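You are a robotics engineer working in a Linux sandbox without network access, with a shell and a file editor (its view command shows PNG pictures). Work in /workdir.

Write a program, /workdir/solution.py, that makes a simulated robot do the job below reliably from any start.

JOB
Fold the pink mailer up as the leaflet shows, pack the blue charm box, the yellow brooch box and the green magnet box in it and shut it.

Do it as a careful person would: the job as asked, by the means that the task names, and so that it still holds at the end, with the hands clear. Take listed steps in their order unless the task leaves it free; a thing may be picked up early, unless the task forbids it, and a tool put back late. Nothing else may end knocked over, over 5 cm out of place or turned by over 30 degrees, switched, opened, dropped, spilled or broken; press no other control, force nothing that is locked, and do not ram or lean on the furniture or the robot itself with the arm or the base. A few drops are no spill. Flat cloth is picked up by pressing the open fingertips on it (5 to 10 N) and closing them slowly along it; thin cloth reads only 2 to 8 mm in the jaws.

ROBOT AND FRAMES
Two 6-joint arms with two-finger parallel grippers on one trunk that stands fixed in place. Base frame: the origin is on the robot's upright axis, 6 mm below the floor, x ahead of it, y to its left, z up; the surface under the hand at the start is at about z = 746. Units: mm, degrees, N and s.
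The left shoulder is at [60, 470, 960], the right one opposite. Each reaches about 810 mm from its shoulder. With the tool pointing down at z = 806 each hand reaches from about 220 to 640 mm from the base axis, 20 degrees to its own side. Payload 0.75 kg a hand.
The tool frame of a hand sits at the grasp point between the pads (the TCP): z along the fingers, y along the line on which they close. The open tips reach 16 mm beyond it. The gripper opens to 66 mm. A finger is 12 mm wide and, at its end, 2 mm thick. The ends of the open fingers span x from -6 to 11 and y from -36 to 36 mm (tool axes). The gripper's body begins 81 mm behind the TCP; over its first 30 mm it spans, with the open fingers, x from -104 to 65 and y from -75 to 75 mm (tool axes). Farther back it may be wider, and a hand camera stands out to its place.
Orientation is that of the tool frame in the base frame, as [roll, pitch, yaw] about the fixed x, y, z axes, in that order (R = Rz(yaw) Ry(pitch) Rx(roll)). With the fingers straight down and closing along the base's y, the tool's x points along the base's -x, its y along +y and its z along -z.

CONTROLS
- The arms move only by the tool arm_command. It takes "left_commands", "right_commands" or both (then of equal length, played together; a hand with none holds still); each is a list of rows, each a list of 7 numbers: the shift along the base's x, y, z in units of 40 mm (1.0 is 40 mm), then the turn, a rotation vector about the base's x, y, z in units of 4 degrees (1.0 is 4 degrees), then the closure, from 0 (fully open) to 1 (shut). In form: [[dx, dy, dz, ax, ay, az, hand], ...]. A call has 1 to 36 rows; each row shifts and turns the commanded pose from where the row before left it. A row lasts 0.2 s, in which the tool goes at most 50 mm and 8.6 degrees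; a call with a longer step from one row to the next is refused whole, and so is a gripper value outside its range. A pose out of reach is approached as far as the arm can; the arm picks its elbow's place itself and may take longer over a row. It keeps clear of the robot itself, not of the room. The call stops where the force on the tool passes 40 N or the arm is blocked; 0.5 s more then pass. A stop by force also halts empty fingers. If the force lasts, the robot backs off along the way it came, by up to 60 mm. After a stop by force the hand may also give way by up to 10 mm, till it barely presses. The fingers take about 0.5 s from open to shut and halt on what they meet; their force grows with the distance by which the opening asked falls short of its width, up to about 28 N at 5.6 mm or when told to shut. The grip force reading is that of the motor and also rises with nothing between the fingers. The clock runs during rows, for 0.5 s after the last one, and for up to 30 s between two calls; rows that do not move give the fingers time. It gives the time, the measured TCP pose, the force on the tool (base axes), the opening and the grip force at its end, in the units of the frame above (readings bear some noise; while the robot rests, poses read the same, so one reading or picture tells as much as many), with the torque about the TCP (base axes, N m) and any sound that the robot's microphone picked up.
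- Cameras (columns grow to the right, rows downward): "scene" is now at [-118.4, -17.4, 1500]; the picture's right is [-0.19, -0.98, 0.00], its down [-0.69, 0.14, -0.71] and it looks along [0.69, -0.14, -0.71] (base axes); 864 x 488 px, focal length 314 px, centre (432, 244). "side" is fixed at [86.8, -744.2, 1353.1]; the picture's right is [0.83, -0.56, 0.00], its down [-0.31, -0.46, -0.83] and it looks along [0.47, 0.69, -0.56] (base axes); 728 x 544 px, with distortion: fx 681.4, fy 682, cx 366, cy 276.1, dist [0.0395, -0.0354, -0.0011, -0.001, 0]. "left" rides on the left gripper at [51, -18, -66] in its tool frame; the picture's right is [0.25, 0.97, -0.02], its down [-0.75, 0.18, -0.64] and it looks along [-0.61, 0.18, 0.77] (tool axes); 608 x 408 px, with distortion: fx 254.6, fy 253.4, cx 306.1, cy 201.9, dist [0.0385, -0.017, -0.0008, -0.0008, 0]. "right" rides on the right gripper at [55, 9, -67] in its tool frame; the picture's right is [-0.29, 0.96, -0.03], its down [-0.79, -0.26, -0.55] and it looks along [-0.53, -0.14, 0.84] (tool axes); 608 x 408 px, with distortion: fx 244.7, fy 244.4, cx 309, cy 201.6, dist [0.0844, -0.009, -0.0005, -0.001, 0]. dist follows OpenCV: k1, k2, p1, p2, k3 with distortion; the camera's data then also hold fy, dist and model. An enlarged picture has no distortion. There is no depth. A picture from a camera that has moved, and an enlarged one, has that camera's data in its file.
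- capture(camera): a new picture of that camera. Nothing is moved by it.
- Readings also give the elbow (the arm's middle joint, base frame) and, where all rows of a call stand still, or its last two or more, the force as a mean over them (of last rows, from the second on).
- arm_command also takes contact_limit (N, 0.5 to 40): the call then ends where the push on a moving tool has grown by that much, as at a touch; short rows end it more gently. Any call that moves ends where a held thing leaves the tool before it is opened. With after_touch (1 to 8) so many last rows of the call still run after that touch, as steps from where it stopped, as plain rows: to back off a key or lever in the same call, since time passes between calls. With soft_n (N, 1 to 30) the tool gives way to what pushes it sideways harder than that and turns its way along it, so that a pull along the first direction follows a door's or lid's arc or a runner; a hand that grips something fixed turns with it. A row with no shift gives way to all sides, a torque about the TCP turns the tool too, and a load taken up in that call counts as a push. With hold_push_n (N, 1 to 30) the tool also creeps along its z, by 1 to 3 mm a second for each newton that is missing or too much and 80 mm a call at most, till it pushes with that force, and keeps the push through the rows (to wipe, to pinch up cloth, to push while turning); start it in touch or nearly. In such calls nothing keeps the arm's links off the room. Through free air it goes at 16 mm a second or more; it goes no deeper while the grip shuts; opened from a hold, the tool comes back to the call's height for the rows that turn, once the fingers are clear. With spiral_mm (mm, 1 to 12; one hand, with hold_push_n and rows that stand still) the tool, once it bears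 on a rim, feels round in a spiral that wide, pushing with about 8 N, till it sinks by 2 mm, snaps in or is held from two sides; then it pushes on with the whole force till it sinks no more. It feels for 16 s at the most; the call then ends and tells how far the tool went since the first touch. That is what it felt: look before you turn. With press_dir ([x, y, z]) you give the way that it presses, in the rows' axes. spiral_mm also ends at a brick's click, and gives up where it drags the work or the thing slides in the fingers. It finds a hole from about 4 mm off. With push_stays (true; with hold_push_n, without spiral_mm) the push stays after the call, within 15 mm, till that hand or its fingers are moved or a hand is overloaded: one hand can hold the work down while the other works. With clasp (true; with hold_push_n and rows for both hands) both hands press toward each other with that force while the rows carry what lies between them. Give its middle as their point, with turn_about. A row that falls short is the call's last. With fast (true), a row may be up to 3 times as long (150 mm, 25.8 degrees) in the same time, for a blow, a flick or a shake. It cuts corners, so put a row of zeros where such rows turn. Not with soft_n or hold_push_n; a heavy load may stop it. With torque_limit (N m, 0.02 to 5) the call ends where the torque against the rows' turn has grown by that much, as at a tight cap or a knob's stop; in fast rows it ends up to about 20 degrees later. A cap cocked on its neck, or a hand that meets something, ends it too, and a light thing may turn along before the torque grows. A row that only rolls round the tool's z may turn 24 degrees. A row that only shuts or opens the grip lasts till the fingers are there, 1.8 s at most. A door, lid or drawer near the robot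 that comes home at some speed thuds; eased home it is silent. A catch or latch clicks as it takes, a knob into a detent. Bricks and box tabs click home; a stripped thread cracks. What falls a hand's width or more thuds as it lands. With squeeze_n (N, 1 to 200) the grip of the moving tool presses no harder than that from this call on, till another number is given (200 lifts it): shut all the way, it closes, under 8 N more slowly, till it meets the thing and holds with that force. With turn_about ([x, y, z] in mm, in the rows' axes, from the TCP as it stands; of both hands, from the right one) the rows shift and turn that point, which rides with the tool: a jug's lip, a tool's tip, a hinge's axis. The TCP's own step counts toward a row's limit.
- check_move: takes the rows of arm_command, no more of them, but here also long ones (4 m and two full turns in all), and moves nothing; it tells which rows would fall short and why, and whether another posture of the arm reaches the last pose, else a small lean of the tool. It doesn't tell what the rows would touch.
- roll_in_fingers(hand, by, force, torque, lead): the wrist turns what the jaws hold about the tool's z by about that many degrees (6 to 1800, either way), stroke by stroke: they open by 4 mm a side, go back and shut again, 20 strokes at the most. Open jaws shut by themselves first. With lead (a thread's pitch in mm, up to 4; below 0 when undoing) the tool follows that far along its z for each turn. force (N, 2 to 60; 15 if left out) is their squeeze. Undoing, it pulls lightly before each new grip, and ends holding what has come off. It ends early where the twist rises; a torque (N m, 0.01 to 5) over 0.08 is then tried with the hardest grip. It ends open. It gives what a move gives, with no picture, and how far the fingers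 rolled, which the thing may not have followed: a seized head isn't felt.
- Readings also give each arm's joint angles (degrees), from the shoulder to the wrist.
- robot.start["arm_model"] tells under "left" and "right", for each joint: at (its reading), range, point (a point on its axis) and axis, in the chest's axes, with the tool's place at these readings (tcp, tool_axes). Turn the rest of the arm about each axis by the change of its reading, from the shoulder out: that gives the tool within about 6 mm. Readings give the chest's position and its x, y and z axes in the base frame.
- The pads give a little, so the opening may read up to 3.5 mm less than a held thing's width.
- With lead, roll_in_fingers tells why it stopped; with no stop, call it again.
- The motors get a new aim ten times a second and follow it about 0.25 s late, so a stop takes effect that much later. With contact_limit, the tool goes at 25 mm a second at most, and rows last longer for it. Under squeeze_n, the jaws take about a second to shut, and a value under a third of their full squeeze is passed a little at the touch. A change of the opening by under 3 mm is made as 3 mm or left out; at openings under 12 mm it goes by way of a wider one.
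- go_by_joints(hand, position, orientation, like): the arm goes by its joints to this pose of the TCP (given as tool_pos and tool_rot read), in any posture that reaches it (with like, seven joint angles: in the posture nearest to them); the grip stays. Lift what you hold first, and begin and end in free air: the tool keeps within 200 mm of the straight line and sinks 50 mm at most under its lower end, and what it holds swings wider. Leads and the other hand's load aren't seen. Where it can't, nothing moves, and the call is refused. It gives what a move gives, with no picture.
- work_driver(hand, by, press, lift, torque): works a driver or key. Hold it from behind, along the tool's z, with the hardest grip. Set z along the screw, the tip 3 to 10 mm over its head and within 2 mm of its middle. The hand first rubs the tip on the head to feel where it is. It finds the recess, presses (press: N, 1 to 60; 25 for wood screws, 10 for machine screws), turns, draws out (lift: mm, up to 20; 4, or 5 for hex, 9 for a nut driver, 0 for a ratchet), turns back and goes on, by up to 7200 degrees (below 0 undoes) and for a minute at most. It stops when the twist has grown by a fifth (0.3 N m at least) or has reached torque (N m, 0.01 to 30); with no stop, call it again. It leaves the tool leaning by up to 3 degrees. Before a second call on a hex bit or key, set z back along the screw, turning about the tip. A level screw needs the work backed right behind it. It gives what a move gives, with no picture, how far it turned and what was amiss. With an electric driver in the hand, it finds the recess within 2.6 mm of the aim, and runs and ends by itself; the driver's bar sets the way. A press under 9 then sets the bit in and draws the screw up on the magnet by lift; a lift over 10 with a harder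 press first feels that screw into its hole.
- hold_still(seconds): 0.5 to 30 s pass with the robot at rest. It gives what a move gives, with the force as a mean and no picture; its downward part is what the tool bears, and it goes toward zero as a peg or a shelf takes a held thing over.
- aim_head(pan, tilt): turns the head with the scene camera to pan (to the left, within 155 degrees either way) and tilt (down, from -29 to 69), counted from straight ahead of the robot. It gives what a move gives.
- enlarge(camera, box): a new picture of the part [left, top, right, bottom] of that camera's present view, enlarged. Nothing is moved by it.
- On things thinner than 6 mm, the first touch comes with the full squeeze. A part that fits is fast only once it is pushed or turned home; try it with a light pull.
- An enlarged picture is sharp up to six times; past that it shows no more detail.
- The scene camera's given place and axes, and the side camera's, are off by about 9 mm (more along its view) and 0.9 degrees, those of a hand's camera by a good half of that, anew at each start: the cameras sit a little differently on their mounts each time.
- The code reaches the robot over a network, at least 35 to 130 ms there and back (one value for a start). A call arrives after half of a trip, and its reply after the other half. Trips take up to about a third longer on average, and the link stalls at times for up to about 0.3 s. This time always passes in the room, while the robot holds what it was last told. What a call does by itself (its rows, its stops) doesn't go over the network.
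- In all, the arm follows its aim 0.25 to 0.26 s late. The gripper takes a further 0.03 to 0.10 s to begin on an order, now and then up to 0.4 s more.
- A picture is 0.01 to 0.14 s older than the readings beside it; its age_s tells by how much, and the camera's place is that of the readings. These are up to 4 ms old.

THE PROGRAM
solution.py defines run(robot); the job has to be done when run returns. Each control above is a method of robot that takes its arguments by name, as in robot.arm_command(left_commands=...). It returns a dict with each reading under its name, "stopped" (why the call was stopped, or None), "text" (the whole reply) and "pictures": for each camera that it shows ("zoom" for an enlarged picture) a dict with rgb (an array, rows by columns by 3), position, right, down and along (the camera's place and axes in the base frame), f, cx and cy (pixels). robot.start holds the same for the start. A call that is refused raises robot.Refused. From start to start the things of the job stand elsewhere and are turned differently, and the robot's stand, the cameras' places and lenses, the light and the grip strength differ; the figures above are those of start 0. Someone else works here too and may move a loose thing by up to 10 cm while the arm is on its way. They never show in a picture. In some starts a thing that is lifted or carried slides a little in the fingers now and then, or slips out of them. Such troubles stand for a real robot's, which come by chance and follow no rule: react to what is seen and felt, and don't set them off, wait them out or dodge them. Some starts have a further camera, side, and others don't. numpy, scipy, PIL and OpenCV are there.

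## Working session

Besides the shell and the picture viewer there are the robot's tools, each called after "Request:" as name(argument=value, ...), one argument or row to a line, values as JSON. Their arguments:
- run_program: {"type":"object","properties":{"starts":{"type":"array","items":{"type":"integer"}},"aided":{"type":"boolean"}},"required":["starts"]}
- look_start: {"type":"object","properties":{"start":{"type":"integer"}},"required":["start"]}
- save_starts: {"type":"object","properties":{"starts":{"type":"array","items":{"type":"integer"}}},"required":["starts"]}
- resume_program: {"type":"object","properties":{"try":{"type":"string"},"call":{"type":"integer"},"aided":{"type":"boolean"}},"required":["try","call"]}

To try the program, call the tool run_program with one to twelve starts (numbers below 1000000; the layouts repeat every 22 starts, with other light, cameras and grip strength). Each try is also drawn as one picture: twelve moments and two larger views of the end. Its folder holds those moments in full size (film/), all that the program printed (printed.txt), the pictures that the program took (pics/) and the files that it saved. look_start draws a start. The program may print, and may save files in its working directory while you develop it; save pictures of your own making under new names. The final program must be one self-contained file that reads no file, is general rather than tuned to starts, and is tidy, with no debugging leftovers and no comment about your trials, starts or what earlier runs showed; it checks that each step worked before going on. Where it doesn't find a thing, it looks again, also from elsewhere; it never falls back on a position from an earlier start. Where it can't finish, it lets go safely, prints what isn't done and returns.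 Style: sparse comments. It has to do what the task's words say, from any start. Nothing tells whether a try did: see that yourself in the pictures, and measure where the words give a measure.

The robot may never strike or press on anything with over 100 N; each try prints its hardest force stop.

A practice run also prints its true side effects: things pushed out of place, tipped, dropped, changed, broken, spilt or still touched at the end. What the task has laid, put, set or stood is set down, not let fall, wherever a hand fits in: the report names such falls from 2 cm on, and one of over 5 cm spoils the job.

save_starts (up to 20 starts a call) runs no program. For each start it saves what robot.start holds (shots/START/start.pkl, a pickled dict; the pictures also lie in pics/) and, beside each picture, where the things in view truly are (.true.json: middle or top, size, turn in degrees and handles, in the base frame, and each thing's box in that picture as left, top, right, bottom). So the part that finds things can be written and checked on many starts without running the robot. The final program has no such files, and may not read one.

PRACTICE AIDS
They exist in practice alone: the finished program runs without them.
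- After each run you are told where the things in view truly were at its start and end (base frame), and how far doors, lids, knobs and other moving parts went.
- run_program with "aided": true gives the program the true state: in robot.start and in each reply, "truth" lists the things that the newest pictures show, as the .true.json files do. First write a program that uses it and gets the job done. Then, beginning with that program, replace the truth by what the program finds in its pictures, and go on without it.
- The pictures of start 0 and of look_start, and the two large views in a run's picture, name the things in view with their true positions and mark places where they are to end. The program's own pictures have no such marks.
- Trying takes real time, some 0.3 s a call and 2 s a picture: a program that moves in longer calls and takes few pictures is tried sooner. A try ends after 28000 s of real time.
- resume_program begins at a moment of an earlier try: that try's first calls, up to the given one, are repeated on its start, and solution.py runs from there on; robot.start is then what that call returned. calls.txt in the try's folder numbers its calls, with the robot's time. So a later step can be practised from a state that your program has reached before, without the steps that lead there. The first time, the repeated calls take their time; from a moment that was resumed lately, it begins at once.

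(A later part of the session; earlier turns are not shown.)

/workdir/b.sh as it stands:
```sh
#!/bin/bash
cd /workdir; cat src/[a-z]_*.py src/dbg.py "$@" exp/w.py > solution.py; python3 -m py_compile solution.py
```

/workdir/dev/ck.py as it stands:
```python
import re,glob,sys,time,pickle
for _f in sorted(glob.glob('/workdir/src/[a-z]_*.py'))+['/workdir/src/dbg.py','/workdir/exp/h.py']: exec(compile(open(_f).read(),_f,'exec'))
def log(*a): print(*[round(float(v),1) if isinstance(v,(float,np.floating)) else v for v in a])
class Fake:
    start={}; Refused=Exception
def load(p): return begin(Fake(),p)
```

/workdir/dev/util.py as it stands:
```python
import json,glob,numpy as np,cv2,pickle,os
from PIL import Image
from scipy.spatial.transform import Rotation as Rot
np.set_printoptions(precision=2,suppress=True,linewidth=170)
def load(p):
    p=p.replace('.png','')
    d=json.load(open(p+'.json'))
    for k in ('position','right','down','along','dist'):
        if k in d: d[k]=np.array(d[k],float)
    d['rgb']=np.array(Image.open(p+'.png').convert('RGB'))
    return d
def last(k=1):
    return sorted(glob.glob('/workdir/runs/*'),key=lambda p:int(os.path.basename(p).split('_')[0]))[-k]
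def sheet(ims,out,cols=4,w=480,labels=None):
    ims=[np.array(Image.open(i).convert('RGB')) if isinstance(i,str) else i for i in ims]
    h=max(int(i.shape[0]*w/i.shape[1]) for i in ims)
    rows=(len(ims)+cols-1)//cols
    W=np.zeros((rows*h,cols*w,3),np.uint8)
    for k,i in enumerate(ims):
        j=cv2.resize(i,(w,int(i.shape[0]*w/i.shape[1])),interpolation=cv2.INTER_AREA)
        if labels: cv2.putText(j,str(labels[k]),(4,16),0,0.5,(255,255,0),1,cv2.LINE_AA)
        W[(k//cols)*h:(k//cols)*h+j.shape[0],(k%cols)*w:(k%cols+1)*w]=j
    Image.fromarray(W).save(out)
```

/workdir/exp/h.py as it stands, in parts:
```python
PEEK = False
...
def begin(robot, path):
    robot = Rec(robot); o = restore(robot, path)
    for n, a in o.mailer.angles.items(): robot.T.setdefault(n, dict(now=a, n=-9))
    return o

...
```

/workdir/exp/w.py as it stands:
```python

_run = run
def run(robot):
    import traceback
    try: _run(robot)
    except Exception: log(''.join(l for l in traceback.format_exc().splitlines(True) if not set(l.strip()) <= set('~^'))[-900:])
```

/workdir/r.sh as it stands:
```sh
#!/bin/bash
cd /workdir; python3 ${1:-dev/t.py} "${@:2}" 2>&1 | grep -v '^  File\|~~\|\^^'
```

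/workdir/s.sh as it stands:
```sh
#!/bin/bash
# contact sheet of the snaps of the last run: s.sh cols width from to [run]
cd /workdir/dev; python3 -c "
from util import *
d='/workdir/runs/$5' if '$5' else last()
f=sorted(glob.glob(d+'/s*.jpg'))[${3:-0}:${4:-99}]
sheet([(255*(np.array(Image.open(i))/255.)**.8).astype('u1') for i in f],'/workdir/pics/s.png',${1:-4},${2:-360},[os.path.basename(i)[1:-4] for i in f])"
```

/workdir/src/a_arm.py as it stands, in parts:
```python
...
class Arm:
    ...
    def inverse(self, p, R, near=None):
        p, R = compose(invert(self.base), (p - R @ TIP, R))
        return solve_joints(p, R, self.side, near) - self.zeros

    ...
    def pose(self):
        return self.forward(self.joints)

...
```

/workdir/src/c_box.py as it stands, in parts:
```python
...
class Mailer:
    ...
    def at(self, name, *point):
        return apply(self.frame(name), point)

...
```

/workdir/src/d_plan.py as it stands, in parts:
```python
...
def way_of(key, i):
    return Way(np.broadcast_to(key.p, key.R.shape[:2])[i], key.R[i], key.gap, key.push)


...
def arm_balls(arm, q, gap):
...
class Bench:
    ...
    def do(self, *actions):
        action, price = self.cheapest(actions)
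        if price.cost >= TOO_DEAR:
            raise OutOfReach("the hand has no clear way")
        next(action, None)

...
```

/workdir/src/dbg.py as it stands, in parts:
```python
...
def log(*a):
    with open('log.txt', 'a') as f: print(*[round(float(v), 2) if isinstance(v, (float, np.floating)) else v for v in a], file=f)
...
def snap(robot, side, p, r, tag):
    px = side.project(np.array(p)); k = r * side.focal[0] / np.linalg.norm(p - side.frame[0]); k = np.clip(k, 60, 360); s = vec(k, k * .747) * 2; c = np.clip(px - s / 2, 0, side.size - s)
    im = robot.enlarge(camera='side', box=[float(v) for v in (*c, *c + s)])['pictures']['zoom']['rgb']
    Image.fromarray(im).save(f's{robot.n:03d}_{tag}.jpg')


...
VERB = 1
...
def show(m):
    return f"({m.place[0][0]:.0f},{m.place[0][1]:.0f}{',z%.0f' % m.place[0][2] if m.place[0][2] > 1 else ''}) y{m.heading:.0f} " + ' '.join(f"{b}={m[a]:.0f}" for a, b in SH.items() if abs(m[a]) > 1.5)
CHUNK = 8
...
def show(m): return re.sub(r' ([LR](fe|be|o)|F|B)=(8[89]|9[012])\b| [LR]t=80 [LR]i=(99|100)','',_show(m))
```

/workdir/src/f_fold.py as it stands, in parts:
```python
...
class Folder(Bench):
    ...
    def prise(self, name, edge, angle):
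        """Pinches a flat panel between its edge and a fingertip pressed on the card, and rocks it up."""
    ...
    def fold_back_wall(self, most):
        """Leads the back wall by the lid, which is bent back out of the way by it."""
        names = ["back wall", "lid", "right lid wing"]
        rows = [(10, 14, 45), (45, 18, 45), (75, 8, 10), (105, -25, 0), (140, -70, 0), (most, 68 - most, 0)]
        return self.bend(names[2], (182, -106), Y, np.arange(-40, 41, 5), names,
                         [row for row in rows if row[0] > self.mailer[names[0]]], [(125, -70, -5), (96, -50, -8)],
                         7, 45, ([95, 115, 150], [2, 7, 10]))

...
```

Request:
run_program(
  starts=[22,26,32,35],
  aided=true,
)

```text
start 22: the program ran to its end; ended at 215 s after 94 calls; force stops 0; side effects: mailer left inner is still touched; picture: runs/056_start22/film.png
truly, at the start (base frame, mm): pink mailer middle [407.0, -212.0, 747.0], turned -87.0 degrees; blue charm box middle [514.0, 93.0, 759.0], turned -51.0 degrees; pink mailer inside top [411.0, -212.0, 749.0], turned -87.0 degrees; yellow brooch box middle [340.0, 71.0, 759.0], turned -22.0 degrees; green magnet box middle [420.0, 90.0, 759.0], turned 131.0 degrees; white order tray middle [423.0, 79.0, 752.0], turned -85.0 degrees; pink mailer left inner wall middle [397.0, -18.0, 747.0], turned to 0.0 degrees (shut 90.0, open 0.0); pink mailer left wall top middle [398.0, -52.0, 747.0], turned to 0.0 degrees (shut 90.0, open 0.0); pink mailer left outer wall middle [400.0, -87.0, 747.0], turned to -0.0 degrees (shut 90.0, open 0.0); pink mailer front wall middle [320.0, -217.0, 747.0], turned to 0.0 degrees (shut 90.0, open 0.0); pink mailer left front ear middle [314.0,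 -102.0, 747.0], turned to -0.0 degrees (shut 90.0, open 0.0); apple doll arm middle [542.0, 261.0, 767.0], turned -87.0 degrees; pink mailer left back ear middle [487.0, -92.0, 747.0], turned to 0.0 degrees (shut 90.0, open 0.0); pink mailer right front ear middle [327.0, -332.0, 747.0], turned to -0.0 degrees (shut 90.0, open 0.0); pink mailer back wall middle [495.0, -207.0, 747.0], turned to -0.0 degrees (shut 90.0, open 0.0); pink mailer right outer wall middle [414.0, -337.0, 747.0], turned to -0.0 degrees (shut 90.0, open 0.0)
truly, at the end (base frame, mm): pink mailer middle [408.0, -212.0, 747.0], turned -87.0 degrees; blue charm box middle [514.0, 93.0, 759.0], turned -51.0 degrees; pink mailer inside top [412.0, -212.0, 749.0], turned -87.0 degrees; yellow brooch box middle [340.0, 71.0, 759.0], turned -22.0 degrees; green magnet box middle [420.0, 90.0, 759.0], turned 131.0 degrees; pink mailer left inner wall middle [396.0, -18.0, 747.0], turned to 0.5 degrees (shut 90.0, open 0.0); pink mailer left wall top middle [398.0, -52.0, 747.0], turned to -0.4 degrees (shut 90.0, open 0.0); pink mailer left outer wall middle [400.0, -87.0, 747.0], turned to -0.0 degrees (shut 90.0, open 0.0); white order tray middle [423.0, 79.0, 752.0], turned -85.0 degrees; pink mailer left front ear middle [314.0, -102.0, 747.0], turned to 0.0 degrees (shut 90.0, open 0.0); pink mailer left back ear middle [487.0, -92.0, 747.0], turned to -0.0 degrees (shut 90.0, open 0.0); pink mailer left lid wing middle [576.0, -97.0, 747.0], turned to 0.0 degrees (shut 90.0, open 0.0); pink mailer front wall middle [320.0, -217.0, 747.0], turned to 0.0 degrees (shut 90.0, open 0.0); pink mailer back wall middle [496.0, -207.0, 747.0], turned to -0.0 degrees (shut 90.0, open 0.0); pink mailer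 lid middle [582.0, -202.0, 747.0], turned to 0.0 degrees (shut 90.0, open 0.0); pink mailer right inner wall middle [419.0, -406.0, 747.0], turned to -0.0 degrees (shut 90.0, open 0.0)
truly, parts that move: pink mailer left inner wall turns from 90 (shut) to 0 (open) degrees: 0 at the start, 0 to 0.5 on the way, 0.5 at the end; pink mailer left wall top turns from 90 (shut) to 0 (open) degrees: 0 at the start, -0.4 to 0 on the way, -0.4 at the end; pink mailer left outer wall turns from 90 (shut) to 0 (open) degrees: -0 at the start, -0 to -0 on the way, -0 at the end; pink mailer front wall turns from 90 (shut) to 0 (open) degrees: 0 at the start, 0 to 0 on the way, 0 at the end; pink mailer left front ear turns from 90 (shut) to 0 (open) degrees: -0 at the start, -0 to -0 on the way, 0 at the end; pink mailer left back ear turns from 90 (shut) to 0 (open) degrees: 0 at the start, 0 to 0 on the way, -0 at the end; pink mailer right front ear turns from 90 (shut) to 0 (open) degrees: -0 at the start, -0 to -0 on the way, 0 at the end; pink mailer back wall turns from 90 (shut) to 0 (open) degrees: -0 at the start, -0 to -0 on the way, -0 at the end

start 26: the program ran to its end; ended at 209 s after 91 calls; force stops 1, the hardest at 40 N; side effects: mailer left inner is still touched; picture: runs/056_start26/film.png
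truly, at the start (base frame, mm): pink mailer middle [352.0, -175.0, 738.0], turned -107.0 degrees; blue charm box middle [356.0, 130.0, 749.0], turned -27.0 degrees; pink mailer inside top [356.0, -176.0, 739.0], turned -107.0 degrees; yellow brooch box middle [432.0, 106.0, 749.0], turned 86.0 degrees; green magnet box middle [269.0, 134.0, 749.0], turned 88.0 degrees; white order tray middle [344.0, 126.0, 742.0], turned -96.0 degrees; pink mailer left inner wall middle [410.0, 11.0, 738.0], turned to 0.0 degrees (shut 90.0, open 0.0); pink mailer back wall middle [436.0, -201.0, 738.0], turned to -0.0 degrees (shut 90.0, open 0.0); pink mailer left wall top middle [400.0, -22.0, 738.0], turned to 0.0 degrees (shut 90.0, open 0.0); pink mailer left front ear middle [304.0, -39.0, 738.0], turned to -0.0 degrees (shut 90.0, open 0.0); pink mailer front wall middle [268.0, -148.0, 738.0], turned to 0.0 degrees (shut 90.0, open 0.0); pink mailer left outer wall middle [389.0, -55.0, 738.0], turned to -0.0 degrees (shut 90.0, open 0.0); pink mailer right outer wall middle [314.0, -294.0, 738.0], turned to -0.0 degrees (shut 90.0, open 0.0); pink mailer right back ear middle [400.0, -310.0, 738.0], turned to 0.0 degrees (shut 90.0, open 0.0); pink mailer left back ear middle [469.0, -91.0, 738.0], turned to 0.0 degrees (shut 90.0, open 0.0); pink mailer right front ear middle [235.0, -258.0, 738.0], turned to -0.0 degrees (shut 90.0, open 0.0)
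truly, at the end (base frame, mm): pink mailer middle [351.0, -183.0, 738.0], turned -108.0 degrees; blue charm box middle [356.0, 130.0, 749.0], turned -27.0 degrees; pink mailer inside top [355.0, -184.0, 739.0], turned -108.0 degrees; yellow brooch box middle [432.0, 106.0, 749.0], turned 86.0 degrees; green magnet box middle [269.0, 134.0, 749.0], turned 88.0 degrees; pink mailer left inner wall middle [412.0, 1.0, 738.0], turned to 0.4 degrees (shut 90.0, open 0.0); pink mailer left wall top middle [401.0, -31.0, 738.0], turned to -0.4 degrees (shut 90.0, open 0.0); pink mailer left outer wall middle [390.0, -64.0, 738.0], turned to -0.0 degrees (shut 90.0, open 0.0); pink mailer left front ear middle [305.0, -47.0, 738.0], turned to 0.1 degrees (shut 90.0, open 0.0); pink mailer left back ear middle [469.0, -101.0, 738.0], turned to 0.0 degrees (shut 90.0, open 0.0); white order tray middle [344.0, 126.0, 742.0], turned -96.0 degrees; pink mailer left lid wing middle [550.0, -138.0, 738.0], turned to 0.0 degrees (shut 90.0, open 0.0); pink mailer front wall middle [268.0, -156.0, 738.0], turned to 0.0 degrees (shut 90.0, open 0.0); pink mailer back wall middle [435.0, -211.0, 738.0], turned to -0.0 degrees (shut 90.0, open 0.0); pink mailer lid middle [517.0, -238.0, 738.0], turned to 0.0 degrees (shut 90.0, open 0.0); pink mailer right back ear middle [397.0, -319.0, 738.0], turned to 0.0 degrees (shut 90.0, open 0.0)
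truly, parts that move: pink mailer left inner wall turns from 90 (shut) to 0 (open) degrees: 0 at the start, 0 to 0.4 on the way, 0.4 at the end; pink mailer back wall turns from 90 (shut) to 0 (open) degrees: -0 at the start, -0 to -0 on the way, -0 at the end; pink mailer left wall top turns from 90 (shut) to 0 (open) degrees: 0 at the start, -0.4 to 0 on the way, -0.4 at the end; pink mailer left front ear turns from 90 (shut) to 0 (open) degrees: -0 at the start, -0 to 0.1 on the way, 0.1 at the end; pink mailer front wall turns from 90 (shut) to 0 (open) degrees: 0 at the start, 0 to 3.2 on the way, 0 at the end; pink mailer left outer wall turns from 90 (shut) to 0 (open) degrees: -0 at the start, -0 to -0 on the way, -0 at the end; pink mailer right outer wall turns from 90 (shut) to 0 (open) degrees: -0 at the start, -0 to -0 on the way, -0 at the end; pink mailer right back ear turns from 90 (shut) to 0 (open) degrees: 0 at the start, 0 to 0 on the way, 0 at the end

start 32: the program ran to its end; ended at 271 s after 113 calls; force stops 0; side effects: mailer left inner is still touched; picture: runs/056_start32/film.png
truly, at the start (base frame, mm): pink mailer middle [334.0, -254.0, 745.0], turned -146.0 degrees; blue charm box middle [521.0, -2.0, 756.0], turned 43.0 degrees; pink mailer inside top [336.0, -257.0, 746.0], turned -146.0 degrees; yellow brooch box middle [446.0, 15.0, 756.0], turned -136.0 degrees; green magnet box middle [348.0, 4.0, 756.0], turned -22.0 degrees; pink mailer left lid wing middle [519.0, -340.0, 745.0], turned to 0.0 degrees (shut 90.0, open 0.0); pink mailer lid middle [431.0, -398.0, 745.0], turned to -0.0 degrees (shut 90.0, open 0.0); pink mailer back wall middle [383.0, -327.0, 745.0], turned to -0.0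 degrees (shut 90.0, open 0.0); pink mailer left back ear middle [478.0, -261.0, 745.0], turned to 0.0 degrees (shut 90.0, open 0.0); white order tray middle [438.0, 14.0, 749.0], turned -98.0 degrees; pink mailer tuck flap middle [478.0, -467.0, 745.0], turned to -0.0 degrees (shut 90.0, open 0.0); pink mailer left front ear middle [381.0, -118.0, 745.0], turned to -0.0 degrees (shut 90.0, open 0.0); pink mailer right lid wing middle [344.0, -457.0, 745.0], turned to 0.0 degrees (shut 90.0, open 0.0); pink mailer left outer wall middle [438.0, -184.0, 745.0], turned to -0.0 degrees (shut 90.0, open 0.0); pink mailer right back ear middle [287.0, -390.0, 745.0], turned to 0.0 degrees (shut 90.0, open 0.0); pink mailer left wall top middle [467.0, -164.0, 745.0], turned to 0.0 degrees (shut 90.0, open 0.0)
truly, at the end (base frame, mm): pink mailer middle [357.0, -271.0, 745.0], turned -116.0 degrees; blue charm box middle [522.0, 4.0, 756.0], turned 44.0 degrees; pink mailer inside top [360.0, -273.0, 746.0], turned -116.0 degrees; yellow brooch box middle [446.0, 20.0, 756.0], turned -136.0 degrees; green magnet box middle [349.0, 8.0, 756.0], turned -22.0 degrees; pink mailer left inner wall middle [441.0, -97.0, 745.0], turned to 0.4 degrees (shut 90.0, open 0.0); pink mailer left wall top middle [426.0, -127.0, 745.0], turned to -0.4 degrees (shut 90.0, open 0.0); pink mailer left outer wall middle [411.0, -159.0, 745.0], turned to 0.0 degrees (shut 90.0, open 0.0); pink mailer left front ear middle [329.0, -130.0, 745.0], turned to 0.1 degrees (shut 90.0, open 0.0); white order tray middle [438.0, 19.0, 749.0], turned -98.0 degrees; pink mailer left back ear middle [485.0, -206.0, 745.0], turned to 0.1 degrees (shut 90.0, open 0.0); pink mailer left lid wing middle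 [560.0, -253.0, 745.0], turned to 0.0 degrees (shut 90.0, open 0.0); pink mailer front wall middle [278.0, -233.0, 745.0], turned to -0.0 degrees (shut 90.0, open 0.0); pink mailer back wall middle [436.0, -310.0, 745.0], turned to 0.0 degrees (shut 90.0, open 0.0); pink mailer lid middle [513.0, -348.0, 745.0], turned to -0.0 degrees (shut 90.0, open 0.0); pink mailer right back ear middle [384.0, -412.0, 745.0], turned to 0.0 degrees (shut 90.0, open 0.0)
truly, parts that move: pink mailer left lid wing turns from 90 (shut) to 0 (open) degrees: 0 at the start, 0 to 0 on the way, 0 at the end; pink mailer lid turns from 90 (shut) to 0 (open) degrees: -0 at the start, -0 to -0 on the way, -0 at the end; pink mailer back wall turns from 90 (shut) to 0 (open) degrees: -0 at the start, -0 to -0 on the way, 0 at the end; pink mailer left back ear turns from 90 (shut) to 0 (open) degrees: 0 at the start, 0 to 0.1 on the way, 0.1 at the end; pink mailer tuck flap turns from 90 (shut) to 0 (open) degrees: -0 at the start, -0 to -0 on the way, 0 at the end; pink mailer left front ear turns from 90 (shut) to 0 (open) degrees: -0 at the start, -0 to 0.1 on the way, 0.1 at the end; pink mailer right lid wing turns from 90 (shut) to 0 (open) degrees: 0 at the start, 0 to 0 on the way, 0 at the end; pink mailer left outer wall turns from 90 (shut) to 0 (open) degrees: -0 at the start, -0 to -0 on the way, 0 at the end

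start 35: the program ran to its end; ended at 381 s after 155 calls; force stops 2, the hardest at 44 N; side effects: order tray was pushed out of place; mailer left side is still touched; mailer left inner is still touched; picture: runs/056_start35/film.png
truly, at the start (base frame, mm): pink mailer middle [353.0, -433.0, 751.0], turned -53.0 degrees; blue charm box middle [414.0, 86.0, 762.0], turned 133.0 degrees; pink mailer inside top [356.0, -430.0, 752.0], turned -53.0 degrees; yellow brooch box middle [371.0, 16.0, 762.0], turned 30.0 degrees; green magnet box middle [333.0, -46.0, 762.0], turned -44.0 degrees; white order tray middle [360.0, 26.0, 756.0], turned -29.0 degrees; apple doll arm middle [547.0, 88.0, 770.0], turned -104.0 degrees; red hat flower middle [609.0, 21.0, 767.0], turned -104.0 degrees; pink mailer left lid wing middle [429.0, -243.0, 751.0], turned to 0.0 degrees (shut 90.0, open 0.0); pink doll bodice middle [577.0, 159.0, 774.0], turned -104.0 degrees; pink mailer left front ear middle [215.0, -394.0, 751.0], turned to -0.0 degrees (shut 90.0, open 0.0); pink mailer left outer wall middle [278.0, -333.0, 751.0], turned to -0.0 degrees (shut 90.0, open 0.0); pink mailer left back ear middle [353.0, -289.0, 751.0], turned to 0.0 degrees (shut 90.0, open 0.0); yellow doll collar middle [628.0, 82.0, 765.0], turned -104.0 degrees; pink mailer left wall top middle [256.0, -305.0, 751.0], turned to 0.0 degrees (shut 90.0, open 0.0); pink mailer front wall middle [283.0, -486.0, 751.0], turned to 0.0 degrees (shut 90.0, open 0.0)
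truly, at the end (base frame, mm): pink mailer middle [339.0, -174.0, 751.0], turned -145.0 degrees; blue charm box middle [434.0, 178.0, 762.0], turned 156.0 degrees; pink mailer inside top [341.0, -177.0, 752.0], turned -145.0 degrees; yellow brooch box middle [421.0, 97.0, 762.0], turned 52.0 degrees; green magnet box middle [409.0, 24.0, 762.0], turned -22.0 degrees; pink mailer left inner wall middle [497.0, -62.0, 751.0], turned to -0.2 degrees (shut 90.0, open 0.0); pink mailer left wall top middle [469.0, -82.0, 751.0], turned to 0.2 degrees (shut 90.0, open 0.0); pink mailer left outer wall middle [441.0, -102.0, 751.0], turned to -0.0 degrees (shut 90.0, open 0.0); pink mailer left front ear middle [395.0, -56.0, 781.0], turned to -13.3 degrees (shut 90.0, open 0.0); pink mailer left back ear middle [480.0, -175.0, 765.0], turned to 1.3 degrees (shut 90.0, open 0.0); red hat flower middle [609.0, 21.0, 767.0], turned -104.0 degrees; apple doll arm middle [547.0, 88.0, 770.0], turned -104.0 degrees; white order tray middle [407.0, 102.0, 756.0], turned -7.0 degrees; pink mailer left lid wing middle [516.0, -243.0, 810.0], turned to 1.3 degrees (shut 90.0, open 0.0); pink mailer front wall middle [305.0, -127.0, 782.0], turned to 87.8 degrees (shut 90.0, open 0.0); yellow doll collar middle [628.0, 82.0, 765.0], turned -104.0 degrees
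truly, parts that move: pink mailer left lid wing turns from 90 (shut) to 0 (open) degrees: 0 at the start, 0 to 1.4 on the way, 1.3 at the end; pink mailer left front ear turns from 90 (shut) to 0 (open) degrees: -0 at the start, -29.2 to -0 on the way, -13.3 at the end; pink mailer left outer wall turns from 90 (shut) to 0 (open) degrees: -0 at the start, -5.7 to 1.6 on the way, -0 at the end; pink mailer left back ear turns from 90 (shut) to 0 (open) degrees: 0 at the start, 0 to 1.4 on the way, 1.3 at the end; pink mailer left wall top turns from 90 (shut) to 0 (open) degrees: 0 at the start, -0.5 to 4.8 on the way, 0.2 at the end; pink mailer front wall turns from 90 (shut) to 0 (open) degrees: 0 at the start, 0 to 148.8 on the way, 87.8 at the end; pink mailer left inner wall turns from 90 (shut) to 0 (open) degrees: 0 at the start, -0.2 to 3.1 on the way, -0.2 at the end; pink mailer back wall turns from 90 (shut) to 0 (open) degrees: -0 at the start, -0.3 to 65.9 on the way, 53.7 at the end
```

```bash
cd /workdir && cat > l.sh <<'E'
#!/bin/bash
cd /workdir/runs; n=${2:-$(ls | cut -d_ -f1 | sort -n | tail -1)}; for d in ${n}_start${1:-*}; do echo "== $d"; cat $d/log.txt | grep -v '^cal .* 9 \|^M0\|^  File\|^    [a-z]*[:. ]' | awk '/^> /{l=substr($0,3); gsub(/the /,"",l); next} /^  c[0-9]/{sub(/^ /,l); l=""} {print}' | cut -c1-170; done
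E
./l.sh
```

```text
== 056_start22
tint 0.04 0.39
 c29 58s/50 (410,-225) y5 Lfe=3 Lbe=-2 Rfe=2 Ri=2
  place front wall 23.7 [ 410.3 -224.7    0. ] 4.67
 c50 101s/86 (410,-225) y5 Lfe=3 Lbe=-2 Rfe=2 Ri=2
prise front wall c55 114s/98 (410,-225) y5 Lfe=3 Lbe=-2 Rfe=2 Ri=2
prise front wall c68 147s/146 (410,-224) y5 Lfe=3 Lbe=-2 Rfe=2 Ri=2
prise front wall c81 180s/193 (410,-224) y5 Lfe=3 Lbe=-2 Rfe=3 Ri=2
prise front wall c94 214s/241 (411,-225) y5 Lfe=3 Lbe=-2 Rfe=3 Ri=2
Traceback (most recent call last):
<run_path>.Trouble: could not prise the front wall

== 056_start26
tint 0.04 0.42
 c29 50s/45 (338,-173) y-18 Lfe=3 Lbe=-2 Rfe=3 Rbe=-2
  place front wall 251.86 [ 340. -180.    0.] -20.0
   drag 0.13 [6.8, 8.5, 4.9] [-3.3 -2.5  0.1] [   0. -126.    3.]
 c37 74s/71 (337,-182) y-19 Lfe=3 Lbe=-2 Rfe=3 Rbe=-2
  place front wall 251.86 [ 340. -180.    0.] -20.0
 c58 122s/112 (337,-182) y-19 Lfe=3 Lbe=-2 Rfe=3 Rbe=-2
prise front wall c63 134s/124 (337,-182) y-19 Lfe=3 Lbe=-2 Rfe=3 Rbe=-2
   ! 72 ['stopped in row 5 (right hand): the force on the tool passed its limit at 40 N (the readings are from after the stop); the comman
   stop [-0.4, 1.4, 1.8] [1.6, 1.7, 4.3]
TROUBLE the right arm was stopped in row 5 (right hand): the force on the tool passed its limit at 40 N (the readings are from after the stop); the commanded pose is now 
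prise front wall c78 170s/172 (337,-182) y-19 Lfe=3 Lbe=-2 Rfe=3 Rbe=-2
  place front wall 251.86 [ 340. -180.    0.] -20.0
prise front wall c91 209s/230 (337,-182) y-19 Lfe=3 Lbe=-2 Rfe=3 Rbe=-2
Traceback (most recent call last):
<run_path>.Trouble: could not prise the front wall

== 056_start32
tint 0.02 0.3
 c30 57s/49 (346,-260) y-56 Rbe=-2
  place front wall 54.36 [ 380. -285.    0.] -20.0
   drag 0.18 [11.3, 2.6, 8.7] [-2.5 -1.3  0.4] [  0. 126.   3.]
 c38 81s/78 (351,-257) y-38 Lbe=-5 Lo=-3 Li=5 Rbe=-2 ERR [2.9 1.1] [Lbe is 0]
  place front wall 54.36 [ 380. -285.    0.] -20.0
   drag 0.26 [-3.3, -13.7, 19.1] [ 1.2 -1.8  0.3] [ -0. 126.   3.]
 c46 105s/104 (365,-277) y-27 Lfe=3 Lbe=-2 Li=2 Rbe=-4 Ro=-2 Ri=6 [Rbe is 0] [Ri is 0]
  place front wall 24.77 [ 365.2 -277.1    0. ] -26.75
 c68 148s/138 (365,-277) y-27 Lfe=3 Lbe=-2 Li=2 Rbe=-4 Ro=-2 Ri=6 [Rbe is 0] [Ri is 0]
prise front wall c73 162s/149 (364,-277) y-27 Lfe=3 Lbe=-2 Li=2 Rbe=-4 Ro=-2 Ri=6 ERR [ 0.4 -2.3]
   miss [ -15.     2.6   96.9   24.    97.2 -104.8] [ -15.     2.2   98.8   23.1   96.3 -105.3] [5.5 1.3 7.8] [-0.5, 1.1, -5.7]
prise front wall c87 198s/197 (369,-279) y-26 F=-2 Lfe=3 Lbe=-2 Li=2 Rbe=-4 Ro=-2 Ri=6 [Rbe is 0]
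prise front wall c100 234s/250 (369,-279) y-26 Lfe=3 Lbe=-2 Li=2 Rbe=-4 Ro=-2 Ri=6 [Rbe is 0]
prise front wall c113 271s/299 (369,-278) y-26 Lfe=3 Lbe=-2 Li=2 Rbe=-4 Ro=-2 Ri=6 [Rbe is 0]
Traceback (most recent call last):
<run_path>.Trouble: could not prise the front wall

== 056_start35
tint 0 0.31
 c29 50s/45 (362,-438) y37 
  place front wall 57.74 [ 370. -360.    0.] 16.0
   drag -0.23 [13.2, -2.5, 8.3] [-4.1  0.8  0.1] [  -0. -126.    3.]
 c37 72s/72 (353,-370) y24 Lbe=-3 Li=-2 Rbe=-2
  place front wall 25.75 [ 352.8 -369.8    0. ] 23.5
 c58 110s/102 (353,-370) y24 Lbe=-3 Li=-2 Rbe=-2
prise front wall c63 124s/114 (352,-369) y23 Lbe=-3 Li=-2 Rbe=-2 Ri=2 ERR [ 2.4 -1. ]
prise front wall c76 157s/163 (352,-368) y23 F=15 Lbe=-3 Li=-2 Rbe=-2 Ri=2
raise front wall c87 192s/208 (353,-367) y23 F=72 Lbe=-3 Lo=-2 Li=-2 Rbe=-2 Ri=2 ERR [ 2.2 -0.7]
crease front wall c99 228s/258 (352,-367) y24 Lfe=-16 Lbe=-3 Lo=-2 Li=-2 Rfe=-15 Rbe=-2 Ri=2
  place back wall 60.96 [ 395. -240.    0.] -34.0
prise lid c103 241s/271 (349,-361) y23 Lfe=-15 Lbe=-2 Li=-4 Rfe=-15 Rbe=-2 Ri=2
 c114 266s/296 (396,-238) y-35 Lfe=-15 Rfe=-15 Rbe=-2 Ri=2
  place back wall 60.96 [ 395. -240.    0.] -34.0
   ! 117 ['left hand out of reach, approached as far as the arm can: row 12 (row 12: joint 2 at its end (1 is at the shoulder); short by 3.
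prise lid c119 279s/307 (396,-238) y-35 Lfe=-15 Rfe=-15 Rbe=-2
prise lid c132 312s/351 (399,-238) y-34 Lfe=-15 Rfe=-15 Rbe=-2 Rw=19
   ! 138 ['stopped in row 17 (right hand): the force on the tool passed its limit at 44 N (the readings are from after the stop); the comma
   stop [1.8, -1.4, 1.8] [1.7, -1.3, -5.9]
   ! 139 ['left hand out of reach, approached as far as the arm can: row 7 (row 7: joint 2 at its end (1 is at the shoulder); short by 8.0 
TROUBLE the right arm was stopped in row 17 (right hand): the force on the tool passed its limit at 44 N (the readings are from after the stop); the commanded pose is now
fold back wall c144 348s/399 (376,-223) y-41 B=25 lid=5 tuck=-3 Lfe=-15 Lbe=2 Rfe=-15 Rbe=-3 Rw=9
  place back wall 1.51 [ 375.5 -222.7    0. ] -41.43
   ! 149 ['stopped in row 29 (right hand): the force on the tool passed its limit at 40 N (the readings are from after the stop); the comma
   stop [-3.6, 1.7, 2.1] [0.0, 2.0, -9.4]
   ! 150 ['left hand out of reach, approached as far as the arm can: row 7 (row 7: joint 2 at its end (1 is at the shoulder); short by 11.0
TROUBLE the right arm was stopped in row 29 (right hand): the force on the tool passed its limit at 40 N (the readings are from after the stop); the commanded pose is now
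fold back wall c155 381s/444 (351,-178) y-56 B=31 tuck=4 Lfe=-15 Rfe=-8 Rbe=-4 Ro=3 Rw=5 ERR [2.8 0.8] [lid is 4]
Traceback (most recent call last):
<run_path>.Trouble: could not fold the back wall
```

```bash
cd /workdir && cat > exp/e1.py <<'E'
def run(robot):
    global CHUNK, VERB, PEEK; VERB = 2; CHUNK = 99
    j = begin(robot, '056_start22/c55'); a = j.right; old = a.send; e = j.mailer.at('front wall', -100, -30, 10)
    def send(c):
        old(c)
        if a.pose[0][2] < 12: snap(j.robot, j.side, e, 50, 'p')
    a.send = send
    j.do(j.prise('front wall', (-119.5, -30), 40))
E
./b.sh exp/h.py exp/e1.py; ls runs/056_start35/film; cat > dev/t.py <<'E'
exec(open('/workdir/dev/ck.py').read())
j=load('056_start35/c132')
def lp(b,arm,keys,picks,costs):
    for k in keys[:12]:
        w=way_of(k,picks[0]); q=arm.inverse(w.p,w.R); c,r,_=arm_balls(arm,q,3); print(show(k.mailer)[-40:],q,w.p,'low',(c[:,2]-r).min().round(),c[(c[:,2]-r).argmin()])
    sys.exit()
log_plan=lp
j.do(j.fold_back_wall(154))
E
./r.sh
```

```text
00_0s.png
01_8s.png
02_31s.png
03_50s.png
04_80s.png
05_101s.png
06_138s.png
07_166s.png
08_214s.png
09_257s.png
10_330s.png
11_381s.png
,-238) y-34 Lfe=-15 Rfe=-15 Rbe=-2 Rw=19 [-19.4  32.1 109.2  59.2  61.  -30. ] [ 477.6 -446.5   51.5] low 50.0 [ 479.9 -456.4   52. ]
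,-238) y-34 Lfe=-15 Rfe=-15 Rbe=-2 Rw=19 [-19.4  35.9 108.8  60.9  59.2 -33.3] [ 477.6 -446.5   26.5] low 25.0 [ 479.9 -456.4   27. ]
,-238) y-34 Lfe=-15 Rfe=-15 Rbe=-2 Rw=19 [-19.4  37.4 108.5  61.5  58.5 -34.5] [ 477.6 -446.5   16.5] low 15.0 [ 479.9 -456.4   17. ]
,-238) y-34 Lfe=-15 Rfe=-15 Rbe=-2 Rw=19 [-15.5  38.3 106.4  63.4  57.2 -32. ] [ 493.6 -422.7   16.5] low 15.0 [ 495.9 -432.7   17. ]
,-238) y-34 Lfe=-15 Rfe=-15 Rbe=-2 Rw=45 [-13.6  36.5 105.5  63.   57.5 -28.5] [ 501.8 -410.5   32.3] low 31.0 [ 504.1 -420.5   32.8]
,-238) y-34 Lfe=-15 Rfe=-15 Rbe=-2 Rw=45 [-15.3  38.  106.3  63.2  57.3 -31.4] [ 494.6 -421.4   19.2] low 18.0 [ 496.9 -431.4   19.8]
,-238) y-34 Lfe=-15 Rfe=-15 Rbe=-2 Rw=45 [-15.3  38.  106.3  63.2  57.3 -31.4] [ 494.6 -421.4   19.2] low 18.0 [ 496.9 -431.4   19.8]
4 B=5 lid=7 Lfe=-15 Rfe=-15 Rbe=-2 Rw=45 [-13.5  30.2 115.2  69.3  48.1 -42.7] [ 490.4 -418.6   36.9] low 37.0 [ 482.6 -424.1   38.7]
B=10 lid=14 Lfe=-15 Rfe=-15 Rbe=-2 Rw=45 [-11.1  23.1 124.   79.9  39.4 -57.7] [ 483.8 -414.2   53.4] low 52.0 [ 475.8 -419.6   54.4]
B=22 lid=15 Lfe=-15 Rfe=-15 Rbe=-2 Rw=45 [ -7.3  15.  133.7  98.9  31.7 -80.4] [ 472.2 -406.3   75.9] low 74.0 [ 464.1 -411.7   76.1]
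B=33 lid=17 Lfe=-15 Rfe=-15 Rbe=-2 Rw=45 [  -1.8    8.6  143.1  129.2   29.  -113.3] [ 456.9 -396.1   94.9] low 92.0 [ 448.8 -401.4   94.2]
B=45 lid=18 Lfe=-15 Rfe=-15 Rbe=-2 Rw=45 [   5.9    5.1  151.6  161.8   35.3 -147.2] [ 438.6 -383.8  109.4] low 106.0 [ 430.8 -389.3  107.9]
```

Request:
resume_program(
  try="056_start22",
  call=55,
  aided=true,
)

```text
start 22: the program ran to its end; ended at 142 s after 16 calls; force stops 0; side effects: mailer left inner is still touched; picture: runs/057_start22/film.png
truly, at the start (base frame, mm): pink mailer middle [407.0, -212.0, 747.0], turned -87.0 degrees; blue charm box middle [514.0, 93.0, 759.0], turned -51.0 degrees; pink mailer inside top [411.0, -212.0, 749.0], turned -87.0 degrees; yellow brooch box middle [340.0, 71.0, 759.0], turned -22.0 degrees; green magnet box middle [420.0, 90.0, 759.0], turned 131.0 degrees; white order tray middle [423.0, 79.0, 752.0], turned -85.0 degrees; pink mailer left inner wall middle [397.0, -18.0, 747.0], turned to 0.0 degrees (shut 90.0, open 0.0); pink mailer left wall top middle [398.0, -52.0, 747.0], turned to 0.0 degrees (shut 90.0, open 0.0); pink mailer left outer wall middle [400.0, -87.0, 747.0], turned to -0.0 degrees (shut 90.0, open 0.0); pink mailer front wall middle [320.0, -217.0, 747.0], turned to 0.0 degrees (shut 90.0, open 0.0); pink mailer left front ear middle [314.0, -102.0, 747.0], turned to -0.0 degrees (shut 90.0, open 0.0); apple doll arm middle [542.0, 261.0, 767.0], turned -87.0 degrees; pink mailer left back ear middle [487.0, -92.0, 747.0], turned to 0.0 degrees (shut 90.0, open 0.0); pink mailer right front ear middle [327.0, -332.0, 747.0], turned to -0.0 degrees (shut 90.0, open 0.0); pink mailer back wall middle [495.0,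 -207.0, 747.0], turned to -0.0 degrees (shut 90.0, open 0.0); pink mailer right outer wall middle [414.0, -337.0, 747.0], turned to -0.0 degrees (shut 90.0, open 0.0)
truly, at the end (base frame, mm): pink mailer middle [408.0, -212.0, 747.0], turned -87.0 degrees; blue charm box middle [514.0, 93.0, 759.0], turned -51.0 degrees; pink mailer inside top [412.0, -212.0, 749.0], turned -87.0 degrees; yellow brooch box middle [340.0, 71.0, 759.0], turned -22.0 degrees; green magnet box middle [420.0, 90.0, 759.0], turned 131.0 degrees; pink mailer left inner wall middle [397.0, -18.0, 747.0], turned to 0.4 degrees (shut 90.0, open 0.0); pink mailer left wall top middle [398.0, -52.0, 747.0], turned to -0.4 degrees (shut 90.0, open 0.0); pink mailer left outer wall middle [400.0, -87.0, 747.0], turned to -0.0 degrees (shut 90.0, open 0.0); pink mailer front wall middle [320.0, -217.0, 747.0], turned to 0.0 degrees (shut 90.0, open 0.0); white order tray middle [423.0, 79.0, 752.0], turned -85.0 degrees; pink mailer right front ear middle [328.0, -332.0, 747.0], turned to 0.0 degrees (shut 90.0, open 0.0); pink mailer left front ear middle [315.0, -102.0, 747.0], turned to 0.0 degrees (shut 90.0, open 0.0); pink mailer left back ear middle [488.0, -92.0, 747.0], turned to -0.0 degrees (shut 90.0, open 0.0); pink mailer right outer wall middle [415.0, -337.0, 747.0], turned to 0.0 degrees (shut 90.0, open 0.0); pink mailer right wall top middle [417.0, -371.0, 747.0], turned to -0.0 degrees (shut 90.0, open 0.0); pink mailer back wall middle [496.0, -207.0, 747.0], turned to -0.0 degrees (shut 90.0, open 0.0)
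truly, parts that move: pink mailer left inner wall turns from 90 (shut) to 0 (open) degrees: 0 at the start, 0 to 0.4 on the way, 0.4 at the end; pink mailer left wall top turns from 90 (shut) to 0 (open) degrees: 0 at the start, -0.4 to 0 on the way, -0.4 at the end; pink mailer left outer wall turns from 90 (shut) to 0 (open) degrees: -0 at the start, -0 to -0 on the way, -0 at the end; pink mailer front wall turns from 90 (shut) to 0 (open) degrees: 0 at the start, 0 to 3.1 on the way, 0 at the end; pink mailer left front ear turns from 90 (shut) to 0 (open) degrees: -0 at the start, -0 to -0 on the way, 0 at the end; pink mailer left back ear turns from 90 (shut) to 0 (open) degrees: 0 at the start, 0 to 0 on the way, -0 at the end; pink mailer right front ear turns from 90 (shut) to 0 (open) degrees: -0 at the start, -0 to -0 on the way, 0 at the end; pink mailer back wall turns from 90 (shut) to 0 (open) degrees: -0 at the start, -0 to -0 on the way, -0 at the end
```

```bash
cd /workdir && cat runs/057*/log.txt; grep cal runs/056*/log.txt | cut -c10-16,68-; ./s.sh 4 380 0 8
```

```text
   plan r 7@-175 7@-175 40@5 40@5 27@5 13@5 0@-180
      [ 4.9 19.8] [-54.7  27.1] 59.0 0.0 [2.8, 1.0, 4.0]
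      [5.4 8.1] [-54.1  15.5] 59.0 0.1 [2.4, 2.7, 4.2]
      [ 5.1 -0.4] [-52.9   6.5] 57.4 0.0 [2.5, 2.0, 12.8]
      [4.7 4.8] [-54.6   2.6] 58.4 0.0 [-8.5, -5.4, 18.8]
      [ 4.9 -0.1] [-54.7   2.4] 58.6 0.1 [1.5, 2.3, 31.9]
      [-0.2  3.5] [-54.8   2.9] 53.6 7.1 [-7.0, -4.8, 18.4]
      [-21.5  25.5] [-50.7   3.6] 35.5 0.1 [-8.9, -5.2, 6.9]
      [-23.1  66. ] [-76.1  25.2] 65.9 0.1 [-3.9, -1.4, -5.3]
start22.3 1.1] [  8.9 -24.7  -2.2   0.3  -0.5   0.7  -0.2   0.6  -0.    3.3   0.9  -1.2  -0.1  -0.2   0.2  -0.3  -0.2   0. ]
start229 1.2] [ -8.8 -25.6  -8.1   0.3  -0.1   0.6   0.2   0.   -0.1  -3.7   0.3  -0.4  -0.2   0.1   0.1   0.1  -0.1  -0. ]
start22
start26.4 1. ] [-10.    6.2   6.3   0.1  -0.1  -1.7   0.   -0.1   0.4   2.3  -1.9   0.2  -0.   -0.4   0.8  -0.3  -0.1   0. ]
start267 0.6] [ 2.   5.8  7.6 -0.2  0.  -0.  -0.1 -0.2  0.5  2.5  1.8 -1.  -0.   0.1  0.2  0.2 -0.1 -0. ]
start26
start32.2 0.9] [  8.  -10.3  -1.2   0.1   0.4  -0.5  -0.8  -0.2  -0.7   4.9  -0.8  -0.1  -0.1  -0.3   0.9  -0.2  -0.2   0. ]
start323 0.6] [ 4.1 -9.7 -1.9 -0.   0.5  0.3 -0.6 -0.4 -0.3  1.2 -0.5  2.3  0.1  0.2  0.1  0.3 -0.1 -0. ]
start32
start35.9 1.5] [ 3.  -1.3 -9.5 -0.1 -0.3  0.5 -0.   0.4 -0.2 -2.8 -0.5 -0.4 -0.  -0.1  0.8 -0.3 -0.1  0. ]
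start355 0.8] [  4.2  -5.4 -11.    0.3  -0.5  -1.4   0.2   0.3  -0.1  -3.6  -0.8  -2.4  -0.1   0.2   0.1   0.3  -0.1  -0. ]
start35
```

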